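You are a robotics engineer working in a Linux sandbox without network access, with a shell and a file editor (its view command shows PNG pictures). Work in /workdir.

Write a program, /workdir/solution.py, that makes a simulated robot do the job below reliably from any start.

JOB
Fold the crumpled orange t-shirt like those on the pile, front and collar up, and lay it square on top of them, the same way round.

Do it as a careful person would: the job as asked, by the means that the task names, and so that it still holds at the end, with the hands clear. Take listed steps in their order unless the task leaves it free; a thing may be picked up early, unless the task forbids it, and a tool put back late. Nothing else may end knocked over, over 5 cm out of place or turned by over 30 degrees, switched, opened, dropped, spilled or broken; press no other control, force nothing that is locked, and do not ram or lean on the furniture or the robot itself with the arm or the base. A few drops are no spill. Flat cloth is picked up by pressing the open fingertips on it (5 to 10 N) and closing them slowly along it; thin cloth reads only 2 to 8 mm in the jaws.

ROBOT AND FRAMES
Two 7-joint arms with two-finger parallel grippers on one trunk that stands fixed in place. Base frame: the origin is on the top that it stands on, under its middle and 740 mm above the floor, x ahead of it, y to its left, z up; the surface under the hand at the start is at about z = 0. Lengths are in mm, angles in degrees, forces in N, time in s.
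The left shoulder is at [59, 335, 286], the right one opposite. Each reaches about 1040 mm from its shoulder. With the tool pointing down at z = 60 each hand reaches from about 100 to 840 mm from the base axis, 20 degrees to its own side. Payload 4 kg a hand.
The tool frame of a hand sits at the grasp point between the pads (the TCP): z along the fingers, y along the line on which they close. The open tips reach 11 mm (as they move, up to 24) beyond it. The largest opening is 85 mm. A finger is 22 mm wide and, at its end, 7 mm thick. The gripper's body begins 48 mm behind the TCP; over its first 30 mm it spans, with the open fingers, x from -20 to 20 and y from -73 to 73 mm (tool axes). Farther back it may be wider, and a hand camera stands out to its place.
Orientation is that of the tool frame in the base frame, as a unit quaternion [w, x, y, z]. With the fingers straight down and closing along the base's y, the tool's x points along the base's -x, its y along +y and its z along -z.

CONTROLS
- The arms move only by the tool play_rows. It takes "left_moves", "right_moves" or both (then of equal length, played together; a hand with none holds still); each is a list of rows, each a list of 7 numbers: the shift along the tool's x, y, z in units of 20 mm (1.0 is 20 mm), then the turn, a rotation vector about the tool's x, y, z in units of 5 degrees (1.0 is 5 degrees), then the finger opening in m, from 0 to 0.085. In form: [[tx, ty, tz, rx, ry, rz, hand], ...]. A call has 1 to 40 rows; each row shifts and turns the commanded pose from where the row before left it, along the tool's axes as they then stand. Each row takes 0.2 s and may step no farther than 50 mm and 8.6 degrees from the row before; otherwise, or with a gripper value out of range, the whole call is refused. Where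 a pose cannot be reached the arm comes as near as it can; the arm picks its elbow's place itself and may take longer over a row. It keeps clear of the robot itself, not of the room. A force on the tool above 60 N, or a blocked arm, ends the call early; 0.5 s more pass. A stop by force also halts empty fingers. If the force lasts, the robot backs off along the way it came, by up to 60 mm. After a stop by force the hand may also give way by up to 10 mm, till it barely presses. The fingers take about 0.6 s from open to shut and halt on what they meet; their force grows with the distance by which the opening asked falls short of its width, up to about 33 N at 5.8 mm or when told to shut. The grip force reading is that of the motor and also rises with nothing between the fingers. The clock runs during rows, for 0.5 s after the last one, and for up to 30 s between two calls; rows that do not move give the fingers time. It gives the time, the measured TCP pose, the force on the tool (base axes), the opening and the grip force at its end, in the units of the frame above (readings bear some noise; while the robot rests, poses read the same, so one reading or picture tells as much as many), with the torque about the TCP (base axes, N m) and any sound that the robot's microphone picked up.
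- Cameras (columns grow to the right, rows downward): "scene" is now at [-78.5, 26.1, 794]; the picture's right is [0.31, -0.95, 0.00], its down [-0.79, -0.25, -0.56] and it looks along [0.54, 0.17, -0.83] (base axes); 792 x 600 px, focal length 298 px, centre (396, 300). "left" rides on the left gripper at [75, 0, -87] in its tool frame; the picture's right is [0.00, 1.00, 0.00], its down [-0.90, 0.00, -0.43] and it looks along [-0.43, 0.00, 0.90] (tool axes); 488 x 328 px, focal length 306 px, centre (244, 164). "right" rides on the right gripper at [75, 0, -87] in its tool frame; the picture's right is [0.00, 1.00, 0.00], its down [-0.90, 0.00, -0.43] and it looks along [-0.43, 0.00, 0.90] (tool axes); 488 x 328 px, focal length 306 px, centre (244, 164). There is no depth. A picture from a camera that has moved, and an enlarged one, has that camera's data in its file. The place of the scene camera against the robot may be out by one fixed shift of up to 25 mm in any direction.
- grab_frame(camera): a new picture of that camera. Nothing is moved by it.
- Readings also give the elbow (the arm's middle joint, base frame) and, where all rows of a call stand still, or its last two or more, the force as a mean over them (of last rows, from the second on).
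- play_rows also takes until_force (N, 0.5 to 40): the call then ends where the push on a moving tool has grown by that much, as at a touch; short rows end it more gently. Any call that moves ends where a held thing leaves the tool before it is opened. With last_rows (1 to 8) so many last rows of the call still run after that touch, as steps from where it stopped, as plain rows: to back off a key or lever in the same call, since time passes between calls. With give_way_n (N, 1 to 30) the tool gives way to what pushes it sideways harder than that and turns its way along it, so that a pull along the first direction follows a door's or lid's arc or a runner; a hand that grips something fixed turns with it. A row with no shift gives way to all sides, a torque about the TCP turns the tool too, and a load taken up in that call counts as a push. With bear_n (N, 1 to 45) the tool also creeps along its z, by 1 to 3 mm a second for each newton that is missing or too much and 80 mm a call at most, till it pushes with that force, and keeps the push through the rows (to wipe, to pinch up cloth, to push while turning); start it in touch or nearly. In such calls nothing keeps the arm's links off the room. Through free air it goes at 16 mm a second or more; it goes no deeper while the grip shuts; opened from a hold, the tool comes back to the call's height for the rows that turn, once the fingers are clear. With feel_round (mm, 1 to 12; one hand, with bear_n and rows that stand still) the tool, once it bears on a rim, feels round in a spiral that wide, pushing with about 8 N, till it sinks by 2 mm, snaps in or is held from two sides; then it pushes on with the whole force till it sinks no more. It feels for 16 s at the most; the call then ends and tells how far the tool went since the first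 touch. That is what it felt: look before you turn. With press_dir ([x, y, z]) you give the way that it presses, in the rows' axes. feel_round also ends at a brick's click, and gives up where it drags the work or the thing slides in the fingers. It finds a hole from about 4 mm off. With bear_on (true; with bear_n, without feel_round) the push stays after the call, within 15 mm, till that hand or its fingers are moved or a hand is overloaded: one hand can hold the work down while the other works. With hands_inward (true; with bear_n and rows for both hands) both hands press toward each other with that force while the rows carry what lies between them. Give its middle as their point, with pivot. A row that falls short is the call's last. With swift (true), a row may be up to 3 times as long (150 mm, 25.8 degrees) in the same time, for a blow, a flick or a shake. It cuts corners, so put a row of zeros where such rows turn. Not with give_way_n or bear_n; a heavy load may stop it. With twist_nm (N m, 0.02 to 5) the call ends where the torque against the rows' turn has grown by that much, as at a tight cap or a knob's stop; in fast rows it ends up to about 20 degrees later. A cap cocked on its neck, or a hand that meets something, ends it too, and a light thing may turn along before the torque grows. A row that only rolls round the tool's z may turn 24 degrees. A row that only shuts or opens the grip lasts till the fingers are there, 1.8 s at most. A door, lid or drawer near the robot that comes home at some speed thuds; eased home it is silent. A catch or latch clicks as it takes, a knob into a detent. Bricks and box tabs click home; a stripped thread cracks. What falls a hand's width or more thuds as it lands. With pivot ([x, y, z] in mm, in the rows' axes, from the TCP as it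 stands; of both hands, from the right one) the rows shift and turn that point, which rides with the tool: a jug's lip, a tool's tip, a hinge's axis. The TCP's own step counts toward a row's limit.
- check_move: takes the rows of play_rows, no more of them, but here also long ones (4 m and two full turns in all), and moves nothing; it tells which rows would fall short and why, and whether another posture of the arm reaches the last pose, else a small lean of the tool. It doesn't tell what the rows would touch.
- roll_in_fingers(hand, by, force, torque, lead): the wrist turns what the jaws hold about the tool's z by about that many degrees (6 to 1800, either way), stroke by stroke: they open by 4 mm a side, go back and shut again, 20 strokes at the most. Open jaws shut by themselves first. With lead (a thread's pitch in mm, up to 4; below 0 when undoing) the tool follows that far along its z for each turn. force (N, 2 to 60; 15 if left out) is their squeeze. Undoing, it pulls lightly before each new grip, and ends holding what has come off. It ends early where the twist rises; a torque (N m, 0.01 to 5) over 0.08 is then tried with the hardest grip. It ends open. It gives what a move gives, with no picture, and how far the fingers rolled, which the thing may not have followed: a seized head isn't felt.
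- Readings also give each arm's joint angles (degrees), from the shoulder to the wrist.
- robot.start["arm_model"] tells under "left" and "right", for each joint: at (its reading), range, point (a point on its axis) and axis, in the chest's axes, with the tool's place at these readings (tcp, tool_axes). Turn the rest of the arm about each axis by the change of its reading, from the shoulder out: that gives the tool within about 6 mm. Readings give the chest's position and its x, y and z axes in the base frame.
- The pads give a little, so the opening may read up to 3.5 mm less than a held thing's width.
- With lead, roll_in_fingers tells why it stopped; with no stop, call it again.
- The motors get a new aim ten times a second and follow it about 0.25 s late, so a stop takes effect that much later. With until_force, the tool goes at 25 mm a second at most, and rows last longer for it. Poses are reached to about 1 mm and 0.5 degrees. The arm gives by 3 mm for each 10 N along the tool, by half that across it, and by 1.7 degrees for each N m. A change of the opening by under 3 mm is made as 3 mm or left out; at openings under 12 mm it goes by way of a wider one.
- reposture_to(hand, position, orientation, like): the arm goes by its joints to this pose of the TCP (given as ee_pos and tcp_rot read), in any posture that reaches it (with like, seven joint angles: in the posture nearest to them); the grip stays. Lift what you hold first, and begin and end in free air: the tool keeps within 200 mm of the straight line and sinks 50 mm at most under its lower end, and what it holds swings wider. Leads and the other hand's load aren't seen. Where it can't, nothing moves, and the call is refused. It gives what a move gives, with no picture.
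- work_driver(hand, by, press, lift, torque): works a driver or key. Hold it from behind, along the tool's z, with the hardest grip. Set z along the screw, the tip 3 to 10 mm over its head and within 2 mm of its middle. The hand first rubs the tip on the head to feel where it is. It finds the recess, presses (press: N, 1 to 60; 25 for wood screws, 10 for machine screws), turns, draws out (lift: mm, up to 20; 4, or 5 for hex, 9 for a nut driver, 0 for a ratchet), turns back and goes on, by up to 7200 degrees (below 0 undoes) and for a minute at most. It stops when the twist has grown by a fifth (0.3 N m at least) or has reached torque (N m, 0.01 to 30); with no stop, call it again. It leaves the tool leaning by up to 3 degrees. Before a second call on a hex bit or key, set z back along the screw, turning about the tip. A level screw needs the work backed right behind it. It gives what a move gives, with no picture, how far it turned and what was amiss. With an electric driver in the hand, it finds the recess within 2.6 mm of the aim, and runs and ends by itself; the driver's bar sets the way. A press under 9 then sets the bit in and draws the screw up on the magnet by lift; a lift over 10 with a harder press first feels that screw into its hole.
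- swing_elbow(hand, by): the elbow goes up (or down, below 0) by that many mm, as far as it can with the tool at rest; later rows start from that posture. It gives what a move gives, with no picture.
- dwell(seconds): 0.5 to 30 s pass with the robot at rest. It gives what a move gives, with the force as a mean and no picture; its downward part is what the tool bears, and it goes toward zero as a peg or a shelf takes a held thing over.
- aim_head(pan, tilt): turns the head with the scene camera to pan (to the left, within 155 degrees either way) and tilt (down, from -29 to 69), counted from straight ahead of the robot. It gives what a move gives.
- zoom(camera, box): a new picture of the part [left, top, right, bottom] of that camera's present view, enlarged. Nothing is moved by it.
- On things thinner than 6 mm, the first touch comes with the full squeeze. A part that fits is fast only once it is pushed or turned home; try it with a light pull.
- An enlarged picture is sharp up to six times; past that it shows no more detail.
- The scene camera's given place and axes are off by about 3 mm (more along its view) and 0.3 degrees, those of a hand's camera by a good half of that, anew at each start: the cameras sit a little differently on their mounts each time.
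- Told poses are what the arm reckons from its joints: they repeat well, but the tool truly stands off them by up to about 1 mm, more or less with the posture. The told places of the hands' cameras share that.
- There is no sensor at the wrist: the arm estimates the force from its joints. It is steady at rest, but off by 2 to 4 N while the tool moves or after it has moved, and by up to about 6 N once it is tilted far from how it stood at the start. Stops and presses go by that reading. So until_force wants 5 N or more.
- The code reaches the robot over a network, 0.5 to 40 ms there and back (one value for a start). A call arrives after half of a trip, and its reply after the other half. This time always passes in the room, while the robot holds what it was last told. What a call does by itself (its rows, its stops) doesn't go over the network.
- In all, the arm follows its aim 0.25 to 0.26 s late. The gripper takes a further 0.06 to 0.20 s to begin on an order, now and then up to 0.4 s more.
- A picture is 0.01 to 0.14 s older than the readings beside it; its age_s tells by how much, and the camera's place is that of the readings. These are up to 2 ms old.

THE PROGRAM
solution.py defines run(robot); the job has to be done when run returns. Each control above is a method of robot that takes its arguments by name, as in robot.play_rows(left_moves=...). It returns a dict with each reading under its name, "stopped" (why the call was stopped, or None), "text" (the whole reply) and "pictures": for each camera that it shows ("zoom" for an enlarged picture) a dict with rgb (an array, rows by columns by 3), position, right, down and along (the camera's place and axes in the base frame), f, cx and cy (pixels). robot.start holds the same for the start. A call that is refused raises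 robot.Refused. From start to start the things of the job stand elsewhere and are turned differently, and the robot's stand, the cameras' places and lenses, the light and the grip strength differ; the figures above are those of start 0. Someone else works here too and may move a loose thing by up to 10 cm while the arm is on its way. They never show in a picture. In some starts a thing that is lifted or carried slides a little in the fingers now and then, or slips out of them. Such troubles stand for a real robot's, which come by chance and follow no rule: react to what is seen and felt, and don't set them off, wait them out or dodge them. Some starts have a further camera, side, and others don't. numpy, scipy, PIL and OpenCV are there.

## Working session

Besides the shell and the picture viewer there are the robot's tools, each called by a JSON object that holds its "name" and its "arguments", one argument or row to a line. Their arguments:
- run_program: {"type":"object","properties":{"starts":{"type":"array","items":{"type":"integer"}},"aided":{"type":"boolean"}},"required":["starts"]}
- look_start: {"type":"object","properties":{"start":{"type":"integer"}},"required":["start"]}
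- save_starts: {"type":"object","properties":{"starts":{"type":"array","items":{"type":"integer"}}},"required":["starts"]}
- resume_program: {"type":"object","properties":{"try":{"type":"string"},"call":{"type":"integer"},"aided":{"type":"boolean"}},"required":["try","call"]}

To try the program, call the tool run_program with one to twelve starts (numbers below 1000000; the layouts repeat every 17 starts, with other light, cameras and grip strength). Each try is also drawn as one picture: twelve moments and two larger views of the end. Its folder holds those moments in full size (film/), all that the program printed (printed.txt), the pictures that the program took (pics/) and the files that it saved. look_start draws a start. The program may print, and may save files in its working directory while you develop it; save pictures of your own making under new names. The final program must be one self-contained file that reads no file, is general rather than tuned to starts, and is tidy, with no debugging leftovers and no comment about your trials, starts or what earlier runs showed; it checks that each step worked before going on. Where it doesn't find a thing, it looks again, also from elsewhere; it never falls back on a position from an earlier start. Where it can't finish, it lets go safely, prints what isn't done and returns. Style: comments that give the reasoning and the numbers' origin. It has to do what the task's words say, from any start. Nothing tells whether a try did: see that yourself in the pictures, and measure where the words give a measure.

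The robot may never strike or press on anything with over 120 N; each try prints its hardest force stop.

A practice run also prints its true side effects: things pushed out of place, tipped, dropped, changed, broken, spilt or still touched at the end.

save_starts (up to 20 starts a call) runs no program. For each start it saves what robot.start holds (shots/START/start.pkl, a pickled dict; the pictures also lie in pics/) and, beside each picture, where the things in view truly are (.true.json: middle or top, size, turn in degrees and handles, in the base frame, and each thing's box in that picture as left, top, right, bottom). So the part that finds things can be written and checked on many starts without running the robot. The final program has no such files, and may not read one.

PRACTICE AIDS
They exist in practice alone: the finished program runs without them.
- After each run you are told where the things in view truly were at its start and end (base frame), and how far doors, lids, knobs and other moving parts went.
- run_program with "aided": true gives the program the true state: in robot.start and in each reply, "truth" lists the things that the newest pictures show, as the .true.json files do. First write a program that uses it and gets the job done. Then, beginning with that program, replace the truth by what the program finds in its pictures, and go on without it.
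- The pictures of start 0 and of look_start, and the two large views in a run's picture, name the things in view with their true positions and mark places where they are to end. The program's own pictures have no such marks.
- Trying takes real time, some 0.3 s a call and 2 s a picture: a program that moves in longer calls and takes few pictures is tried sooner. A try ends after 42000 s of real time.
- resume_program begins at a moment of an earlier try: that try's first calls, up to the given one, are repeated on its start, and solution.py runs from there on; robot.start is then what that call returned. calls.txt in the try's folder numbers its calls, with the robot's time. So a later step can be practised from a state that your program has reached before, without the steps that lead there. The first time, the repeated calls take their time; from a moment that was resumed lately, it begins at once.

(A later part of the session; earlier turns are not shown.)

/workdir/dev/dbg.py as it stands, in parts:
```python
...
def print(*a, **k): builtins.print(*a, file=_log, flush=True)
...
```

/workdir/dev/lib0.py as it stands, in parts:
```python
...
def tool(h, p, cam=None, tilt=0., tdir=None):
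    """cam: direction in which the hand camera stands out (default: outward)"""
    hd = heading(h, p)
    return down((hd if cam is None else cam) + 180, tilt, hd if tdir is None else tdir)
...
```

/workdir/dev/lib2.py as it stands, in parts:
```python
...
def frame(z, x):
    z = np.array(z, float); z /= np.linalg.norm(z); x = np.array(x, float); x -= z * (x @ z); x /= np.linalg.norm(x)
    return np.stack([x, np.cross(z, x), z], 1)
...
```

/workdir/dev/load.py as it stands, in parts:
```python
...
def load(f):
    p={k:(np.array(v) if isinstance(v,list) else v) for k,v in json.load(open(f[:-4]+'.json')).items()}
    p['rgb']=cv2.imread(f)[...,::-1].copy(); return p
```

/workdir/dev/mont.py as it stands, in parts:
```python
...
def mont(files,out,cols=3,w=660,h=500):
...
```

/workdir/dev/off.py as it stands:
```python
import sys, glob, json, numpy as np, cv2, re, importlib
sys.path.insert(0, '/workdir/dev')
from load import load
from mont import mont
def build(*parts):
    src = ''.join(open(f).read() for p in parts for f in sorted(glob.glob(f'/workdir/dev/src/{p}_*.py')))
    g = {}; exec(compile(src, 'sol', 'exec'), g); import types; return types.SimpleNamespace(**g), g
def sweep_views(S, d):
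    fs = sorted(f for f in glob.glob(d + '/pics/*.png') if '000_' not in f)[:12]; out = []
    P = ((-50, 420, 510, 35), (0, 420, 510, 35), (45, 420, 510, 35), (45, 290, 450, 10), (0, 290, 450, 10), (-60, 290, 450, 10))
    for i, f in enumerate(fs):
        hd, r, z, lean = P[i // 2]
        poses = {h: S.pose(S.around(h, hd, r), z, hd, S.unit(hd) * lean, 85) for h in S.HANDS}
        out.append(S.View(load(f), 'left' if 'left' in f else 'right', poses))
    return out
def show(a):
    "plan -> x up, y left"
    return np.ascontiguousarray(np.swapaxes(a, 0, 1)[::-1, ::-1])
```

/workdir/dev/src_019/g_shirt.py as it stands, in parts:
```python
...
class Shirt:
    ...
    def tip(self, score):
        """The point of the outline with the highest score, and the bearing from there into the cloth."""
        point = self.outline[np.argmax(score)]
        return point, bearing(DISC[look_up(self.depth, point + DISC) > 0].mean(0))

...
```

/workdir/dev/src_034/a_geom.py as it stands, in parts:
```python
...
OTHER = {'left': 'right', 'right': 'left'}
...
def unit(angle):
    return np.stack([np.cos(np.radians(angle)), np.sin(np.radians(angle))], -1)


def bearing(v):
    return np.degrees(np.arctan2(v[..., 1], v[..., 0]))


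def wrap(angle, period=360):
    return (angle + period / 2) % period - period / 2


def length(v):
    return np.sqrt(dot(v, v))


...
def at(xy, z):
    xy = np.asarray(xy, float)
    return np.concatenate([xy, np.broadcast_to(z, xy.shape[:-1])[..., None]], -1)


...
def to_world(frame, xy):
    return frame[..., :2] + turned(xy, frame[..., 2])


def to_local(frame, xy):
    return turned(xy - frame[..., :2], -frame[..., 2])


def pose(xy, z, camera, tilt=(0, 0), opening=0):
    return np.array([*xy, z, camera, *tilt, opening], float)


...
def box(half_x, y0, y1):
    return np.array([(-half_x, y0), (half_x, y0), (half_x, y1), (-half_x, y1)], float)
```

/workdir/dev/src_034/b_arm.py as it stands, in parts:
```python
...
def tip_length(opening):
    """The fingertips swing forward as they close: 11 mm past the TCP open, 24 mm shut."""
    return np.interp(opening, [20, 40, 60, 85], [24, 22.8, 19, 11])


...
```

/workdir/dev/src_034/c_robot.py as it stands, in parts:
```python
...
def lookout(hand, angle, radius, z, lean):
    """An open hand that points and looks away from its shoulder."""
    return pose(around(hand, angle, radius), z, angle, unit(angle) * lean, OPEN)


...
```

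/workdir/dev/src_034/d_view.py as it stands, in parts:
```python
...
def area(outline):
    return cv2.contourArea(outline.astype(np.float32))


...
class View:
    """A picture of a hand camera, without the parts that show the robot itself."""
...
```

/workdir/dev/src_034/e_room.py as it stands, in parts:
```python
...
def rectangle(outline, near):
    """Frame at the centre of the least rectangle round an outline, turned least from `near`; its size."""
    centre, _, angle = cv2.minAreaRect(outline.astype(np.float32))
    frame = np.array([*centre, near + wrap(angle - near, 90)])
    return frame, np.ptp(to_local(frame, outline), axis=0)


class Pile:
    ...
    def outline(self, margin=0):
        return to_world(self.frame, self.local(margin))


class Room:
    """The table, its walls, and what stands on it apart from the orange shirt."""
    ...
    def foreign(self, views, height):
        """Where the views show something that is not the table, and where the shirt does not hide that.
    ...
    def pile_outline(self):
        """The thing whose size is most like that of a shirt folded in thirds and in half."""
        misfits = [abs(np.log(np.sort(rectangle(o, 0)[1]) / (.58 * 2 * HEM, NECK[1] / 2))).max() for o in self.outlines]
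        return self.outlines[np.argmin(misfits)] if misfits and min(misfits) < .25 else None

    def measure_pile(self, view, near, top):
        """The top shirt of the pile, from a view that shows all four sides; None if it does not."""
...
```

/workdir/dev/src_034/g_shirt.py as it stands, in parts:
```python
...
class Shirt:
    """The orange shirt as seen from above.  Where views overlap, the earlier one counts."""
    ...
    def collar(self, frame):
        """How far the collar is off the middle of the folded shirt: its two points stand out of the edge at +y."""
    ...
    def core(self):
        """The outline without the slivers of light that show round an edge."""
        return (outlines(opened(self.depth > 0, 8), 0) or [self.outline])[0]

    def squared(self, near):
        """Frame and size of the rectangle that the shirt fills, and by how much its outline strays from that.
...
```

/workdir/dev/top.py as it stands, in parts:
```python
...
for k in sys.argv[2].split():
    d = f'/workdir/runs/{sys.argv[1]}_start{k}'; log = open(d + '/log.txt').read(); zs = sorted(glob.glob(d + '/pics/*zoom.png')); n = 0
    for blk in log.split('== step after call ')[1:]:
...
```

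```bash
cd /workdir/runs; for d in 034_*; do echo $d $(ls $d/pics | grep -c png) $(ls $d/pics | tail -1); done; grep -c grab 034_start198/calls.txt; ls 034_start198; head -c 600 034_start198/printed.txt; grep -v -E "play_rows$|grab_frame$|reposture_to$" 034_start190/calls.txt | head
```

```text
034_start187 58 236_left.png
034_start188 55 216_left.png
034_start189 237 979_left.png
034_start190 201 840_left.png
034_start191 95 404_left.png
034_start192 54 219_left.png
034_start193 103 461_left.png
034_start194 79 290_left.png
034_start195 161 662_left.png
034_start196 106 431_left.png
034_start197 102 400_left.png
034_start198 271 996_right.png
267
calls.txt
film
film.png
pics
printed.txt
solution.py
Trying again: no free way for the hands
Trying again: a move ended early: a hand fell short
Trying again: a move ended early: a hand fell short
Trying again: a hand holds no cloth
Not done: the shirt does not lie folded and square on the pile.
```

View /workdir/runs/034_start198/film.png

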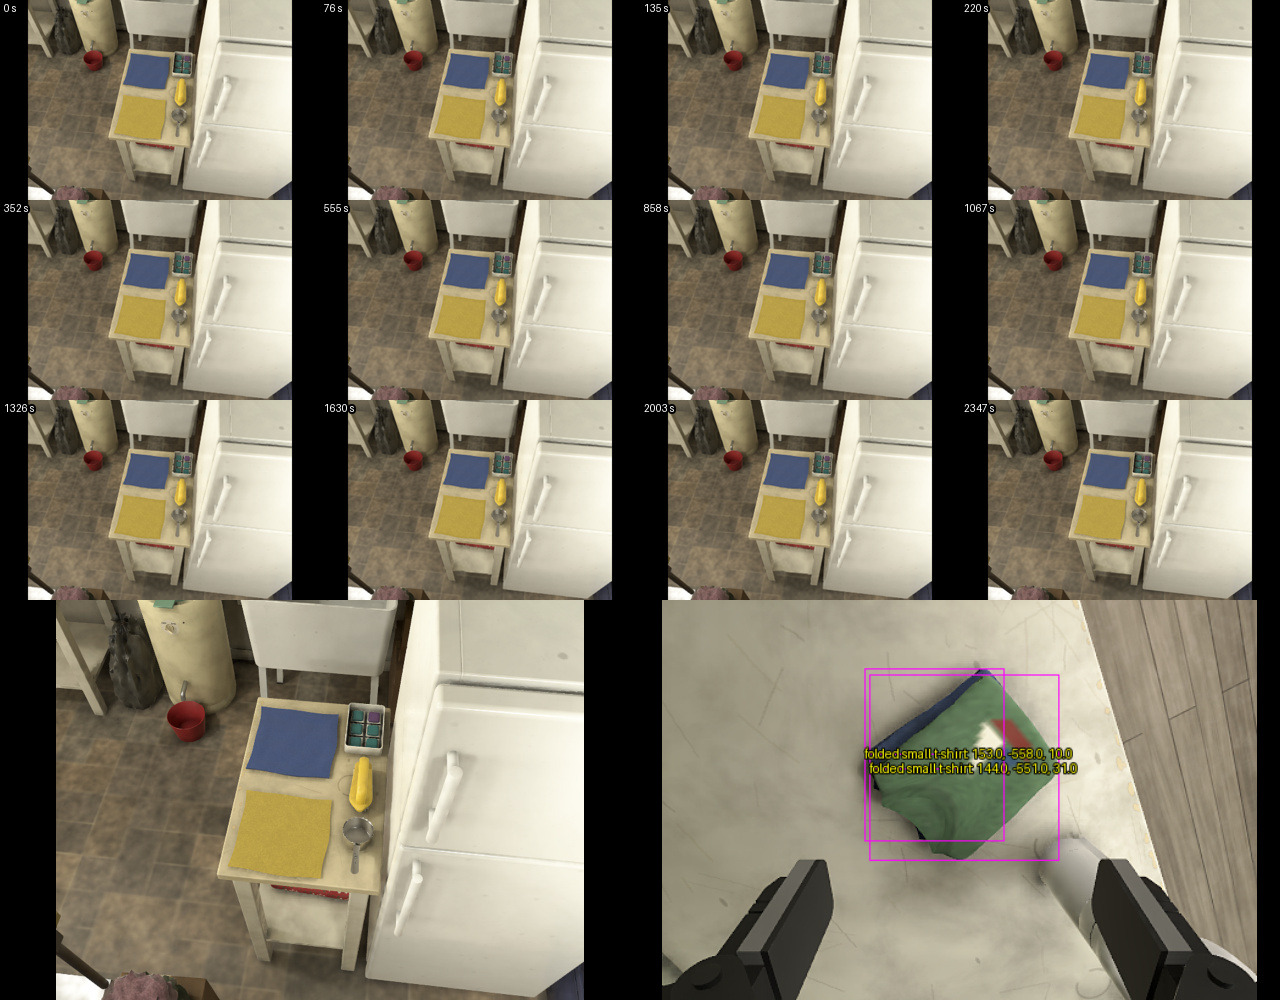

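```bash
cd /workdir/dev; cat load.py mont.py; cat > clean.py <<'EOF'
"""helpers for runs of the clean build: views from the saved pictures"""
from off import *
S, g = build('[a-i]'); np.set_printoptions(precision=0, suppress=True, linewidth=220)
def pose_of(p, opening=85):
    axes = np.array([p['right'], p['down'], p['along']]); tool = (np.linalg.inv(S.CAMERA_AXES) @ axes).T
    tcp = np.array(p['position']) - tool @ S.CAMERA_AT; x, z = tool[:, 0], tool[:, 2]; level = x + x[2] / (1 - z[2]) * (z - [0, 0, 1]); tip = tcp + S.tip_length(opening) * z
    return S.pose(tip[:2], tip[2], S.bearing(level), S.unit(S.bearing(z)) * np.degrees(np.arccos(min(-z[2], 1))), opening)
def view(f):
    p = load(f); h = 'left' if 'left' in f else 'right'; o = S.OTHER[h]
    return S.View(p, h, {h: pose_of(p), o: S.lookout(o, 100 if o == 'left' else -100, 300, 250, 0)})
def pics(d): return [f for f in sorted(glob.glob(d + '/pics/*.png'), key=lambda f: int(f.split('/')[-1].split('_')[0])) if '/000_' not in f]
def looks(d): return [f for f in pics(d)[12:] if json.load(open(f[:-3] + 'json'))['position'][2] > 290]
def num(f): return int(f.split('/')[-1].split('_')[0])
def plan(f, fr, z, k=1.5, size=(380, 420)):
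    p = load(f)
    def uv(q): s = (q - p['position']) @ np.array([p['right'], p['down'], p['along']]).T; return np.array([p['cx'], p['cy']]) - .5 + p['f'] * s[..., :2] / np.maximum(s[..., 2:], 1)
    c = np.array(size) / 2; loc = (np.moveaxis(np.indices(size[::-1])[::-1], 0, -1) - c) / (k, -k)
    im = cv2.remap(p['rgb'][..., ::-1].copy(), uv(S.at(S.to_world(fr, loc), z)).astype('f4'), None, cv2.INTER_CUBIC).astype(float)
    return np.clip(im * 215 / max(np.percentile(im, 98), 1), 0, 255).astype('u1'), lambda q: np.rint(np.array(q) * (k, -k) + c).astype('i4')
EOF
cat > story.py <<'EOF'
"""story.py run k: every look of a clean run, on the plan"""
from clean import *
ims = []
for k in sys.argv[2].split():
  d = f'/workdir/runs/{sys.argv[1]}_start{k}'; R = S.Room([view(f) for f in pics(d)[:12]]); last = -9
  for f in looks(d):
    sh = S.Shirt([view(f)], R, 8)
    if not sh.found or num(f) == last + 1: continue
    last = num(f); c = (sh.outline.max(0) + sh.outline.min(0)) / 2; im, px = plan(f, np.array([*c, -90]), 8, .36, (216, 216))
    cv2.putText(im, f'{k} {num(f)}', (2, 14), 0, .5, (0, 0, 255), 1); ims.append(im)
mont(ims, 'm.png', 9, 216, 216)
EOF
python3 story.py 034 198
```

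```text
import json,cv2,numpy as np
def load(f):
    p={k:(np.array(v) if isinstance(v,list) else v) for k,v in json.load(open(f[:-4]+'.json')).items()}
    p['rgb']=cv2.imread(f)[...,::-1].copy(); return p
import sys,cv2,numpy as np,os
def mont(files,out,cols=3,w=660,h=500):
    rows=(len(files)+cols-1)//cols
    M=np.zeros((rows*h,cols*w,3),np.uint8)
    for i,f in enumerate(files):
        im=cv2.imread(f) if isinstance(f,str) else f
        s=min(w/im.shape[1],h/im.shape[0]); im=cv2.resize(im,None,fx=s,fy=s,interpolation=cv2.INTER_AREA if s<1 else cv2.INTER_CUBIC)[:h,:w].copy()
        if isinstance(f,str): cv2.putText(im,os.path.basename(f),(4,16),0,.5,(0,255,255),1)
        M[i//cols*h:i//cols*h+im.shape[0],i%cols*w:i%cols*w+im.shape[1]]=im
    cv2.imwrite(out,M)
if __name__=='__main__':
    c=int(sys.argv[1]); w=int(sys.argv[2])
    mont(sys.argv[3:],'/workdir/dev/m.png',c,w,int(w*.76))
```

View /workdir/dev/m.png

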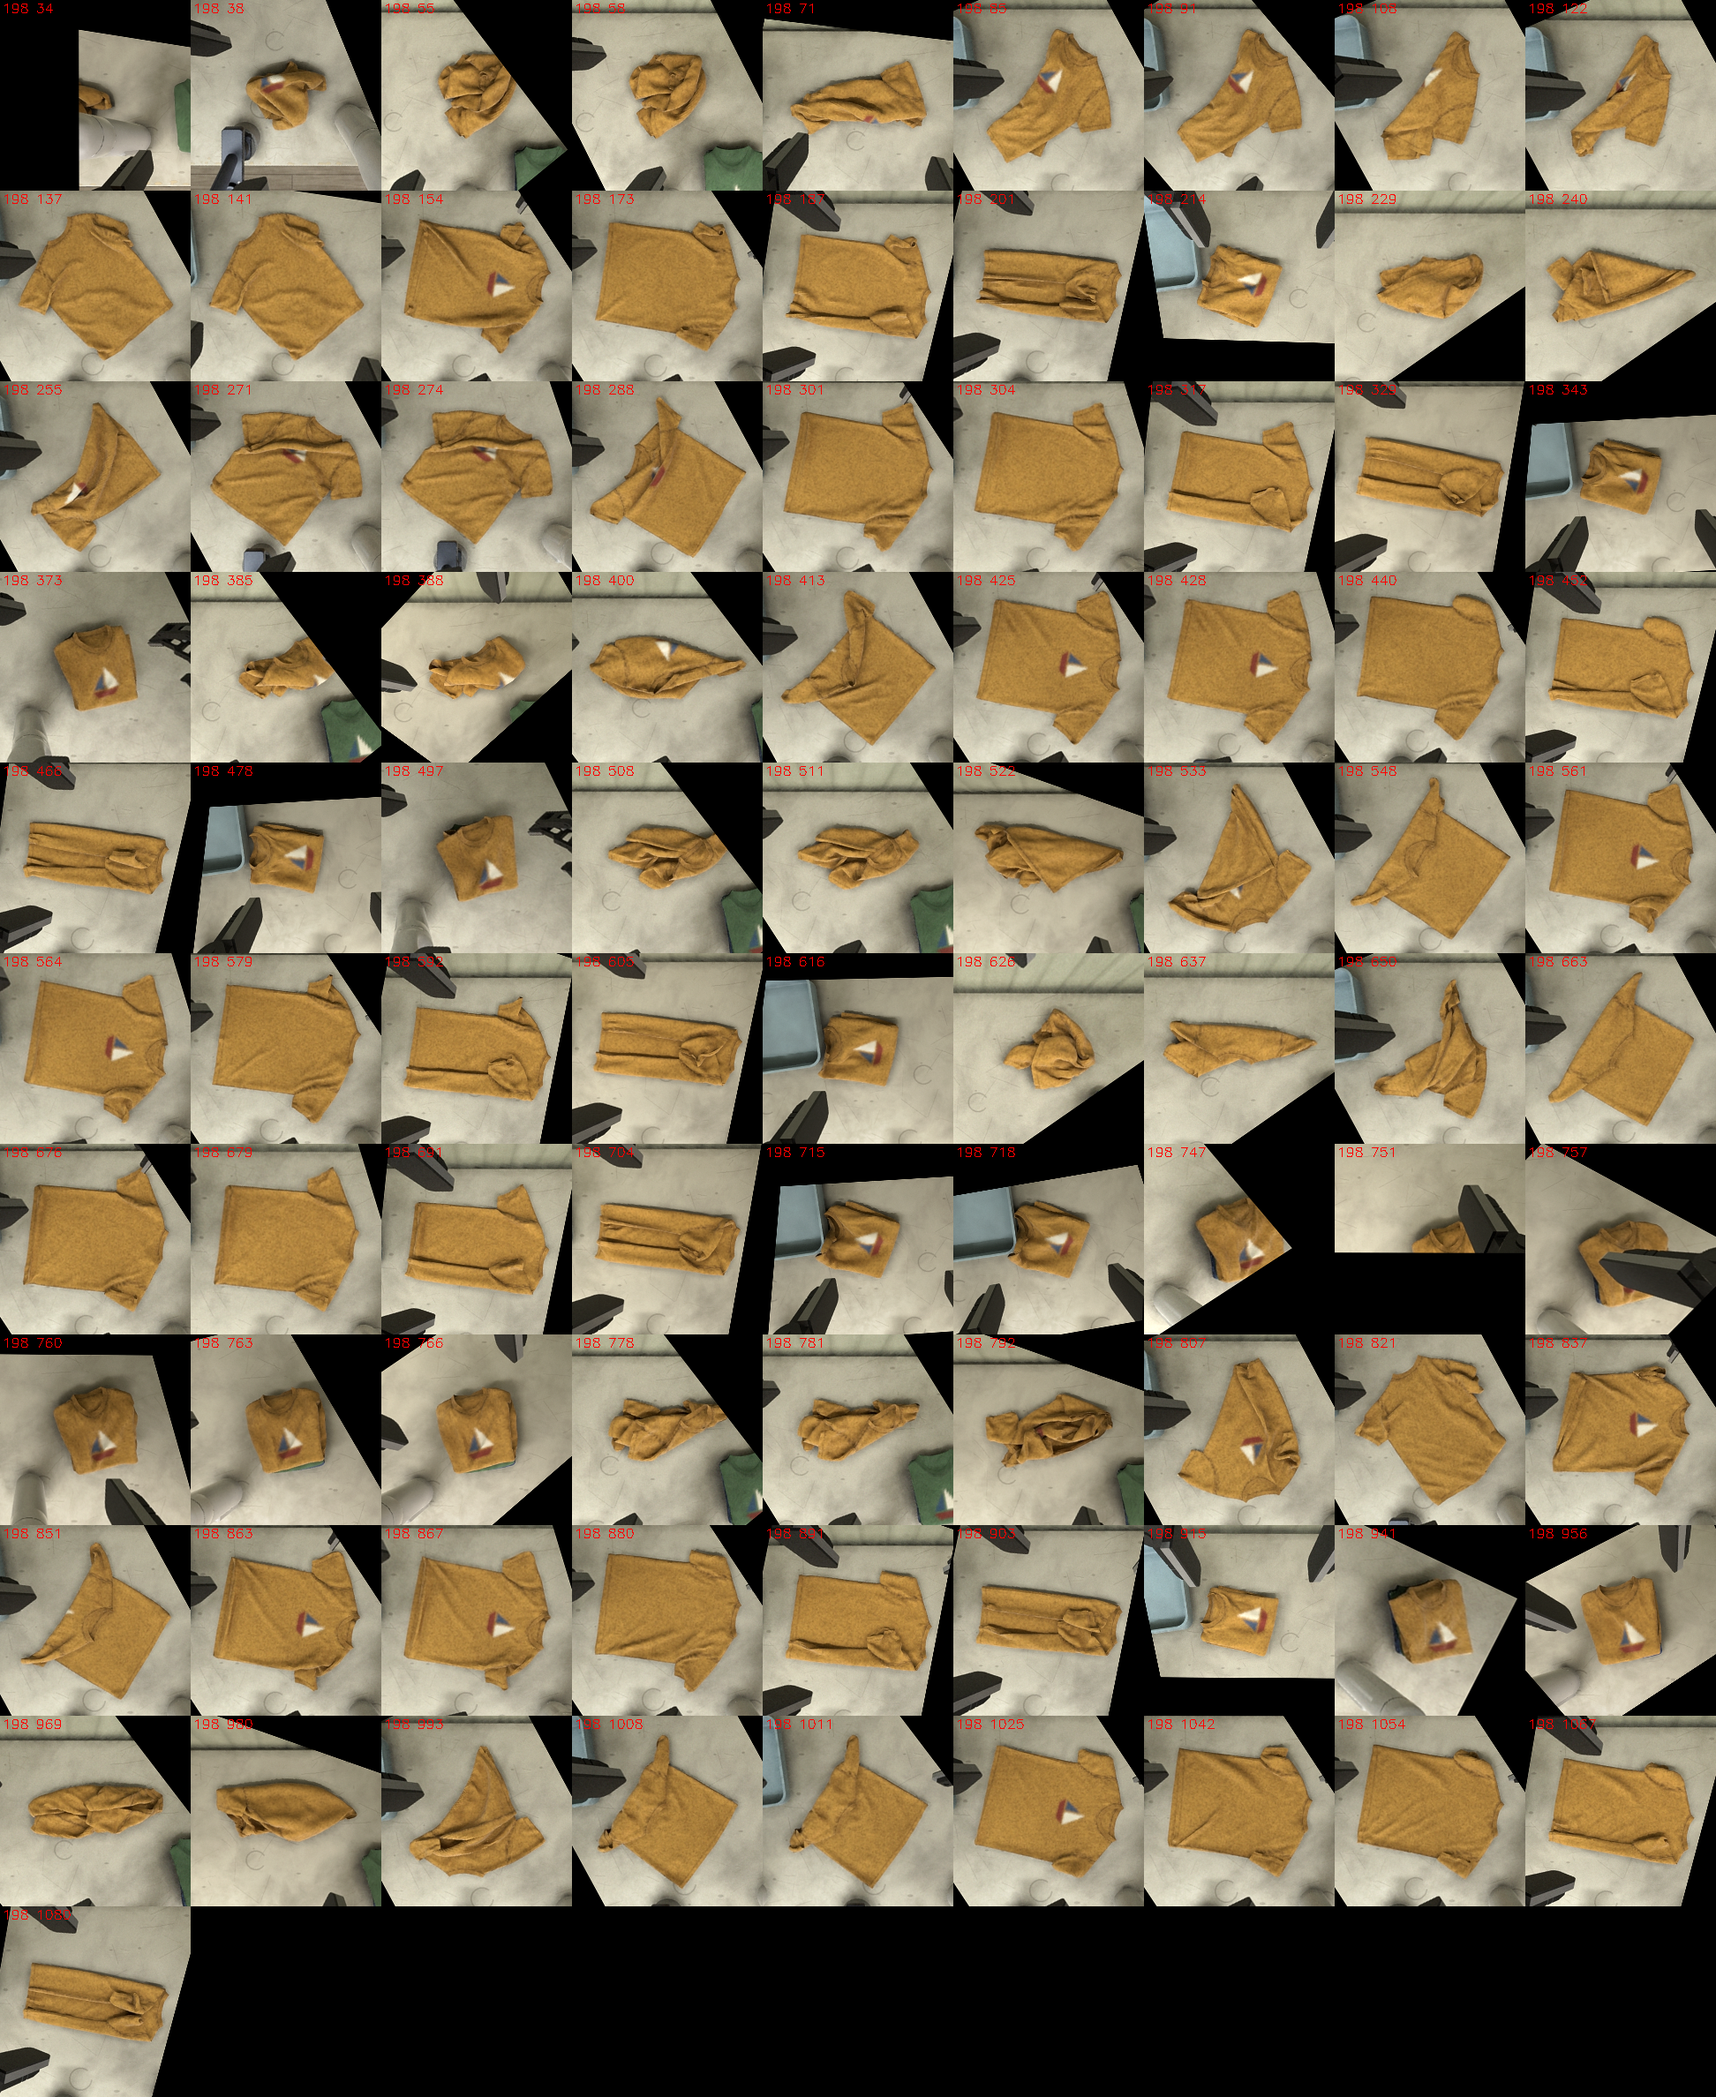

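```bash
cd /workdir/dev; cat > packs.py <<'EOF'
"""packs.py run 'k k': packets of a clean run, with the measures that decide"""
from clean import *
ims = []
for k in sys.argv[2].split():
  d = f'/workdir/runs/{sys.argv[1]}_start{k}'; R = S.Room([view(f) for f in pics(d)[:12]]); last = -9; pile = None; near = R.pile_outline()
  for f in looks(d):
    v = view(f); sh = S.Shirt([v], R, 15)
    on = sh.found and pile and S.length(sh.outline.mean(0) - pile.frame[:2]) < 230
    if not on and (not sh.found or not sh.whole or not pile):
        for shift in (0, 150):
            p = R.measure_pile(v, pile.outline() + (shift, 0) if pile else near, 42)
            if p and abs(p.size - (189, 229)).max() < 12: pile = p; print('     pile', num(f), p.frame, p.size); break
    if not sh.found or not sh.whole or not sh.shows_print or S.area(sh.outline) > 55000 or num(f) == last + 1: continue
    z = 57 if on else 15; sh = S.Shirt([v], R, z); fr = S.rectangle(sh.outline, 0)[0]; fr, size, stray = sh.squared(S.bearing(fr[:2] - sh.print.mean(0)) - 90)
    if stray > 40 or abs(size - (185, 215)).max() > 40: continue
    last = num(f); e = ''
    if on:
        o = S.to_local(pile.frame, sh.core()); e = 'edges', np.r_[-o.min(0), o.max(0)] - np.tile(pile.size / 2, 2), 'rect', S.rectangle(o, 0)[1] - pile.size, 'size', size + (0, 8) - pile.size, 'turn', round(S.wrap(fr[2] - pile.frame[2])), 'beside', (R.foreign([v], 42)[0] & (sh.depth > -60)).sum()
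    print(k, last, 'stack' if on else 'half ', fr, size, 'stray', round(stray), 'collar', sh.collar(fr), 'print', len(sh.print) * 4, S.to_local(fr, sh.print).mean(0), *e)
    im, px = plan(f, fr, z); cv2.polylines(im, [px(S.box(size[0] / 2, -size[1] / 2, size[1] / 2))], True, (0, 255, 0))
    if on: cv2.polylines(im, [px(S.to_local(fr, pile.outline()))], True, (255, 0, 0))
    cv2.putText(im, f"{k} {last} {'stack' if on else 'half'}", (2, 18), 0, .7, (0, 0, 255), 2); ims.append(im)
mont(ims, 'm.png', 7, 276, 305)
EOF
python3 packs.py 034 "189 196 198"
```

```text
     pile 34 [ 127. -551.  -90.] [188. 224.]
189 165 half  [396.  87.  -7.] [173. 212.] stray 7 collar 17.0 print 2752 [ -3. -27.]
     pile 167 [ 132. -551.  -90.] [188. 226.]
     pile 176 [ 246. -537.  -81.] [191. 224.]
189 201 stack [ 252. -538.  -79.] [173. 217.] stray 12 collar -6.0 print 2804 [ -1. -35.] edges [ 3. -7.  2. 11.] rect [4. 4.] size [-18.   1.] turn 3 beside 0
189 308 half  [381. 105.  -9.] [183. 214.] stray 12 collar -15.0 print 2640 [ 12. -23.]
     pile 310 [ 250. -535.  -80.] [188. 226.]
189 354 stack [ 254. -539.  -81.] [185. 216.] stray 9 collar -3.0 print 2852 [  5. -25.] edges [ 1. -5.  8.  7.] rect [11. -3.] size [-3. -2.] turn -1 beside 0
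189 357 stack [ 255. -541.  -81.] [185. 217.] stray 8 collar -3.0 print 2816 [  5. -25.] edges [-0. -7. 10.  6.] rect [10. -4.] size [-4. -2.] turn -1 beside 0
189 480 half  [390.  60.  -9.] [178. 214.] stray 8 collar -17.0 print 2544 [  3. -31.]
     pile 482 [ 250. -536.  -80.] [187. 226.]
189 503 stack [ 256. -536.  -72.] [206. 227.] stray 8 collar -5.0 print 3232 [ 13. -49.] edges [28.  3. 16. 12.] rect [33. 11.] size [19.  9.] turn 8 beside 0
189 520 half  [ 462. -322.   23.] [151. 243.] stray 33 collar 40.0 print 2476 [-51. -63.]
189 624 half  [380. 100.  -8.] [174. 214.] stray 14 collar -17.0 print 2656 [  9. -28.]
     pile 626 [ 250. -536.  -80.] [189. 226.]
189 669 stack [ 254. -536.  -75.] [178. 213.] stray 8 collar 5.0 print 2772 [  7. -29.] edges [ 8. -5. -3.  8.] rect [ 3. -4.] size [-11.  -5.] turn 5 beside 0
189 672 stack [ 255. -538.  -75.] [177. 213.] stray 8 collar 5.0 print 2684 [  7. -28.] edges [ 6. -7. -0. 10.] rect [ 3. -3.] size [-12.  -6.] turn 5 beside 0
189 810 half  [376.  68. -12.] [177. 214.] stray 9 collar 12.0 print 2508 [  9. -28.]
     pile 812 [ 250. -537.  -80.] [188. 226.]
189 834 stack [ 253. -539.  -80.] [199. 223.] stray 13 collar -18.0 print 2928 [ 22. -43.] edges [ 9.  2. 15. 14.] rect [26. 13.] size [11.  5.] turn 0 beside 0
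189 953 half  [390.  93. -16.] [177. 202.] stray 8 collar -25.0 print 2512 [  9. -34.]
     pile 955 [ 250. -536.  -80.] [189. 226.]
189 971 stack [ 253. -539.  -80.] [192. 209.] stray 10 collar -10.0 print 2800 [ 10. -42.] edges [ 9. -6.  9.  5.] rect [18. -4.] size [ 3. -9.] turn 0 beside 0
189 979 stack [ 156. -563.  -77.] [191. 213.] stray 11 collar -6.0 print 2728 [  9. -48.] edges [  4.  97.  14. -91.] rect [17.  1.] size [ 2. -5.] turn 3 beside 0
     pile 34 [  80. -504.  -90.] [190. 226.]
196 244 half  [325. 154. -11.] [186. 216.] stray 18 collar -31.0 print 2672 [  6. -24.]
     pile 246 [  81. -505.  -86.] [189. 226.]
     pile 256 [ 277. -467.  -77.] [186. 225.]
196 273 stack [ 287. -467.  -75.] [192. 221.] stray 10 collar 35.0 print 2732 [  9. -35.] edges [13. -8. 10. 14.] rect [22.  4.] size [6. 4.] turn 2 beside 0
196 275 stack [ 286. -466.  -75.] [192. 220.] stray 10 collar 10.0 print 2696 [ 10. -34.] edges [14. -9.  9. 14.] rect [22.  4.] size [6. 3.] turn 2 beside 0
196 278 stack [ 287. -467.  -75.] [192. 222.] stray 11 collar 12.0 print 2696 [ 10. -35.] edges [14. -8. 10. 14.] rect [23.  5.] size [6. 5.] turn 2 beside 0
196 280 stack [ 287. -467.  -75.] [193. 221.] stray 13 collar 10.0 print 2764 [ 10. -35.] edges [16. -8. 11. 13.] rect [26.  4.] size [7. 4.] turn 1 beside 0
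196 402 half  [331. 129.  -3.] [176. 216.] stray 12 collar 4.0 print 2876 [ -8. -18.]
     pile 405 [ 277. -468.  -76.] [186. 225.]
196 422 stack [ 286. -466.  -79.] [172. 214.] stray 7 collar 2.0 print 2704 [ 10. -33.] edges [-3. -9.  0. 11.] rect [-5. -3.] size [-14.  -4.] turn -3 beside 0
196 430 stack [ 112. -511.  -76.] [175. 221.] stray 5 collar 6.0 print 2652 [  1. -41.] edges [  -4.  172.    0. -168.] rect [-3.  4.] size [-10.   3.] turn 0 beside 0
     pile 34 [ 126. -554.  -90.] [190. 226.]
198 215 half  [346.  92. -17.] [212. 213.] stray 11 collar 16.0 print 2960 [  4. -30.]
198 343 half  [390.  75. -14.] [191. 218.] stray 7 collar 6.0 print 2644 [  1. -34.]
     pile 346 [ 129. -554.  -88.] [193. 228.]
     pile 355 [ 243. -535.  -79.] [194. 227.]
198 373 stack [ 240. -530.  -73.] [198. 219.] stray 11 collar 9.0 print 2732 [  9. -43.] edges [26.  2.  1.  1.] rect [25. -1.] size [4. 0.] turn 6 beside 0
198 478 half  [378.  99. -10.] [181. 212.] stray 14 collar 4.0 print 2968 [  8. -38.]
     pile 480 [ 247. -532.  -78.] [192. 229.]
198 497 stack [ 243. -530.  -79.] [196. 206.] stray 20 collar -19.0 print 2588 [ 17. -47.] edges [24. -0. 12. -6.] rect [ 38. -11.] size [  4. -16.] turn 0 beside 0
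198 616 half  [389. 101.  -8.] [202. 212.] stray 14 collar -39.0 print 2676 [ -3. -24.]
198 718 half  [378. 114. -16.] [194. 203.] stray 23 collar -33.0 print 2596 [  3. -27.]
     pile 720 [ 247. -531.  -78.] [192. 229.]
198 763 stack [ 256. -533.  -79.] [211. 211.] stray 10 collar -6.0 print 2628 [ -5. -33.] edges [ 11. -14.  19.   7.] rect [30. -9.] size [ 19. -11.] turn 0 beside 0
198 766 stack [ 256. -530.  -79.] [211. 210.] stray 10 collar -8.0 print 2640 [ -4. -33.] edges [ 13. -15.  17.   8.] rect [ 30. -10.] size [ 19. -11.] turn -1 beside 0
198 916 half  [376.  63. -13.] [191. 209.] stray 11 collar 4.0 print 2824 [  1. -28.]
     pile 919 [ 247. -532.  -78.] [191. 229.]
198 941 stack [ 246. -529.  -79.] [200. 221.] stray 10 collar -4.0 print 3280 [ 22. -48.] edges [17.  0.  6.  2.] rect [23.  2.] size [9. 1.] turn 0 beside 0
198 957 stack [ 243. -530.  -79.] [189. 213.] stray 11 collar 0.0 print 2924 [ 18. -47.] edges [13. -3.  5. -4.] rect [18. -8.] size [-2. -8.] turn 0 beside 0
     pile 1100 [ 142. -552.  -73.] [195. 228.]
```

View /workdir/dev/m.png

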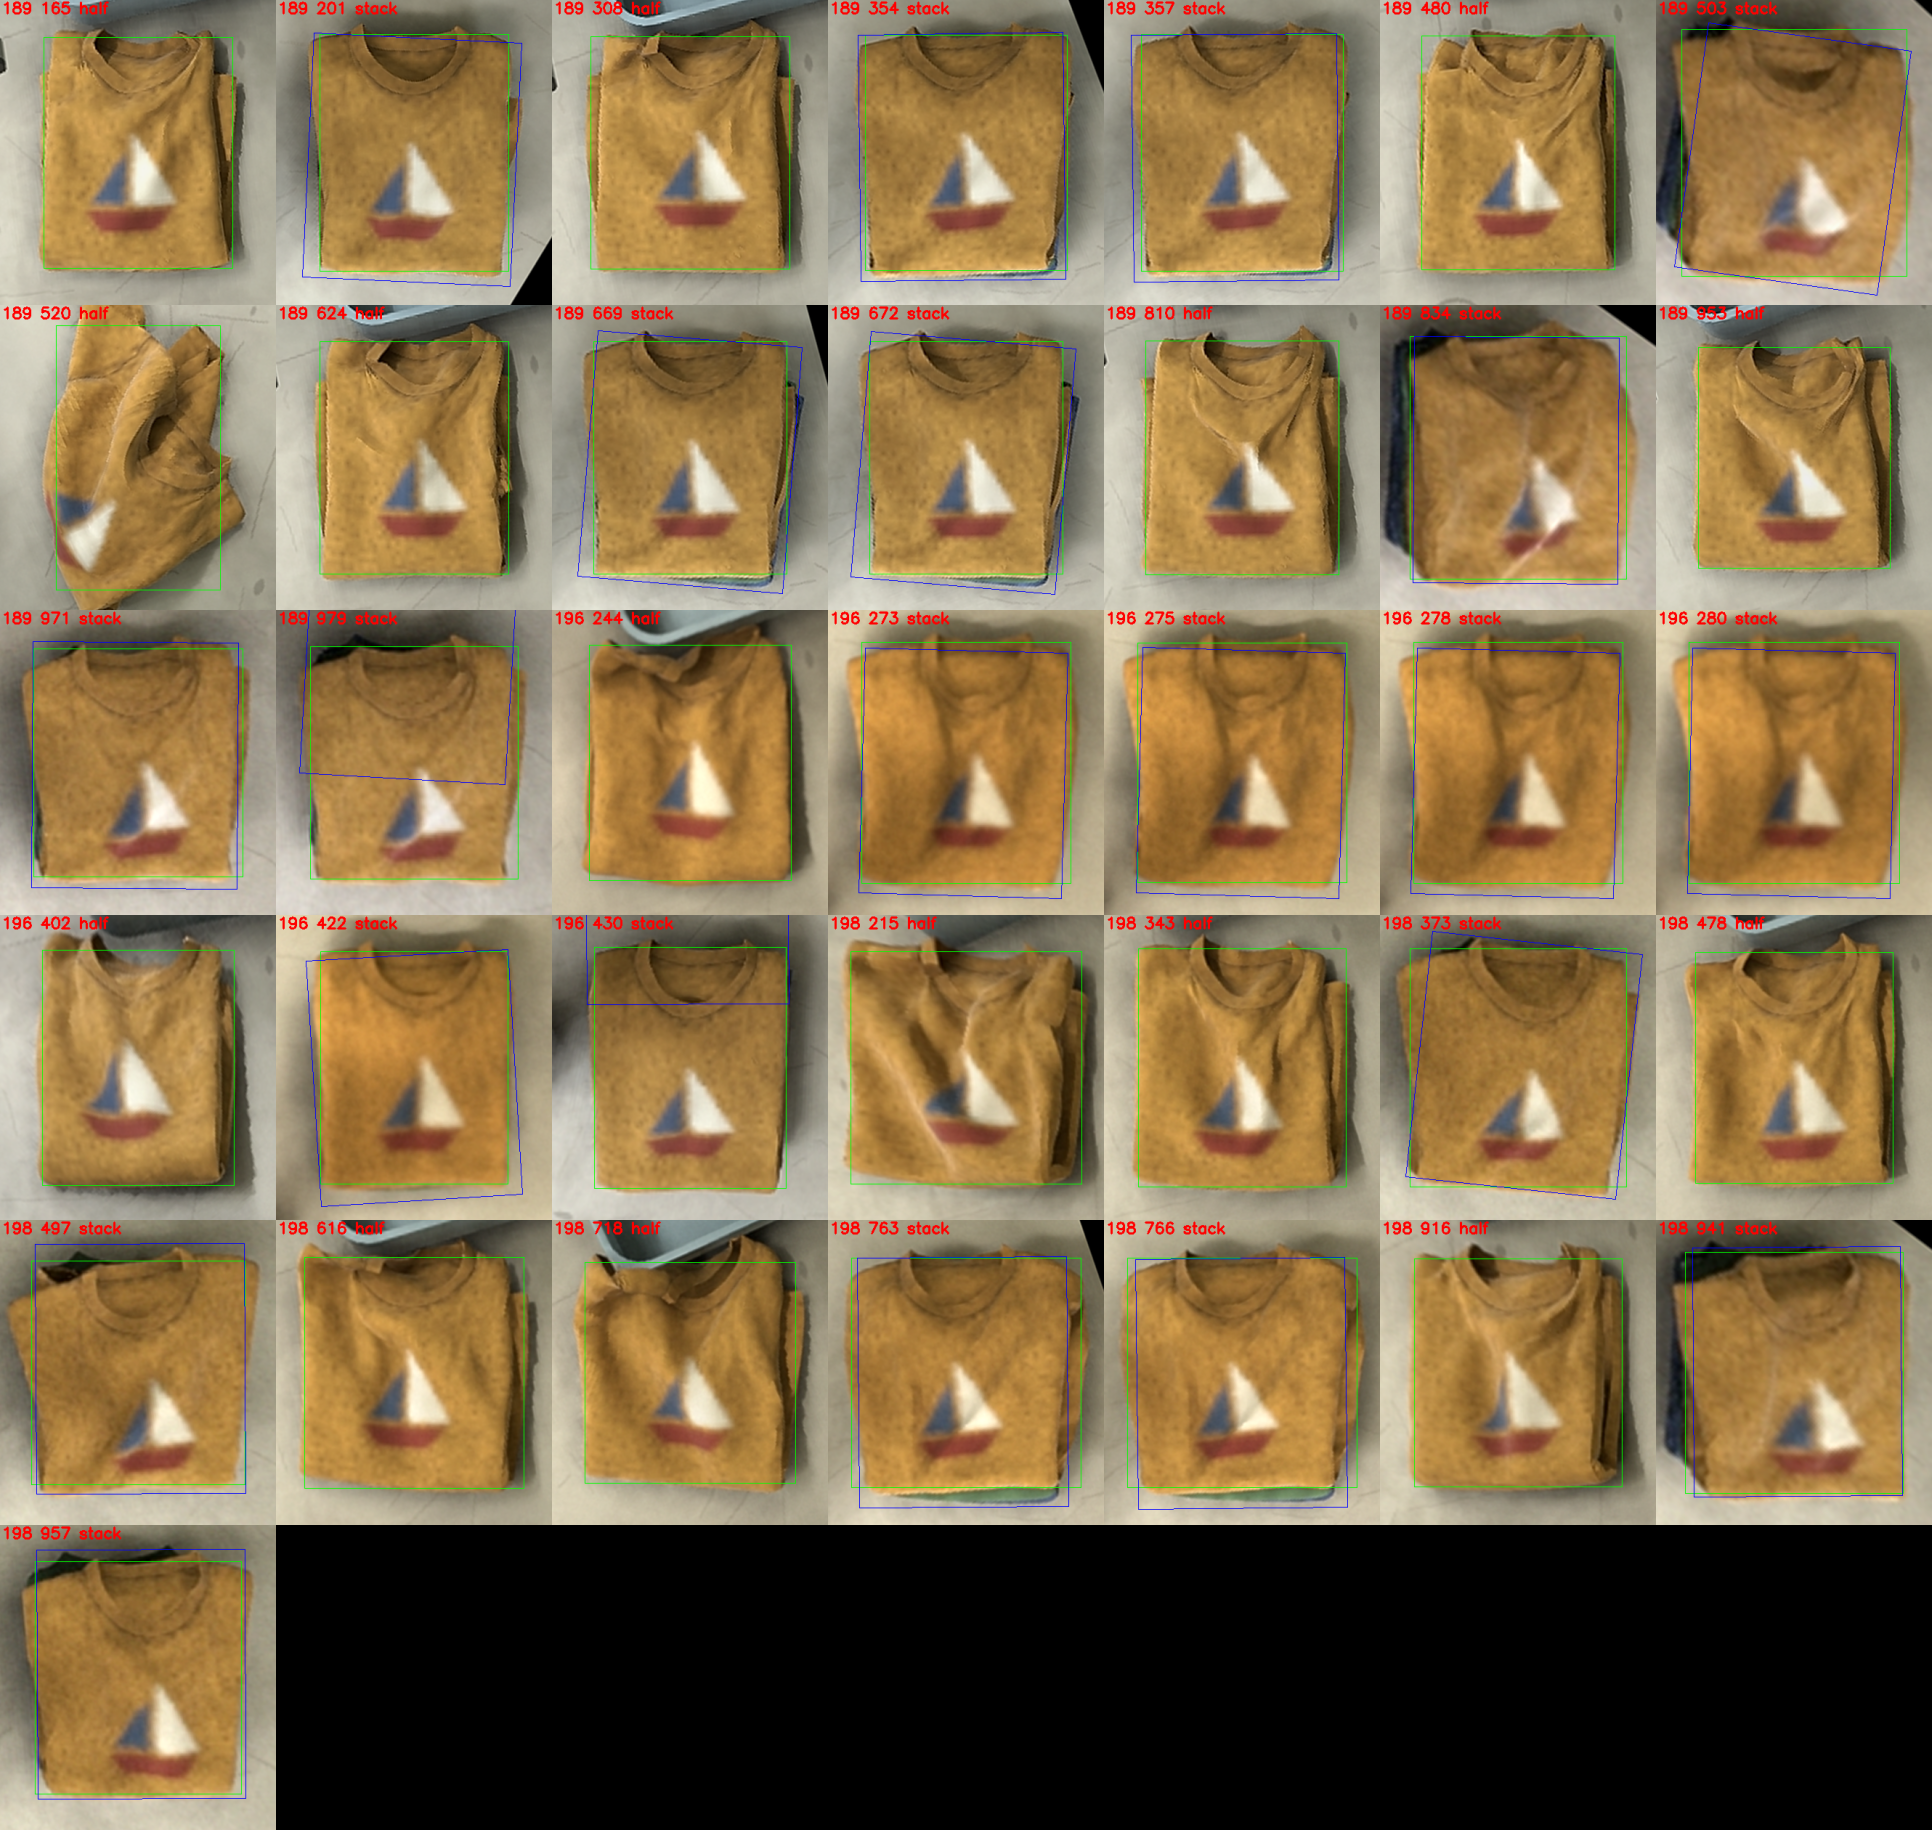

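```bash
cd /workdir; ls; ls runs | tail -5; ls runs/034* | head -30; diff <(cat dev/src/*_*.py) solution.py && echo same; wc -l dev/src/*.py
```

```text
__pycache__
dev
pics
runs
shots
solution.py
start0
034_start194
034_start195
034_start196
034_start197
034_start198
runs/034_start187:
calls.txt
film
film.png
pics
printed.txt
solution.py

runs/034_start188:
calls.txt
film
film.png
pics
printed.txt
solution.py

runs/034_start189:
calls.txt
film
film.png
pics
printed.txt
solution.py

runs/034_start190:
calls.txt
film
film.png
pics
printed.txt
same
   99 dev/src/a_geom.py
  194 dev/src/b_arm.py
  142 dev/src/c_robot.py
  146 dev/src/d_view.py
  142 dev/src/e_room.py
  321 dev/src/f_plan.py
  160 dev/src/g_shirt.py
  295 dev/src/h_hands.py
  267 dev/src/i_job.py
 1766 total
```

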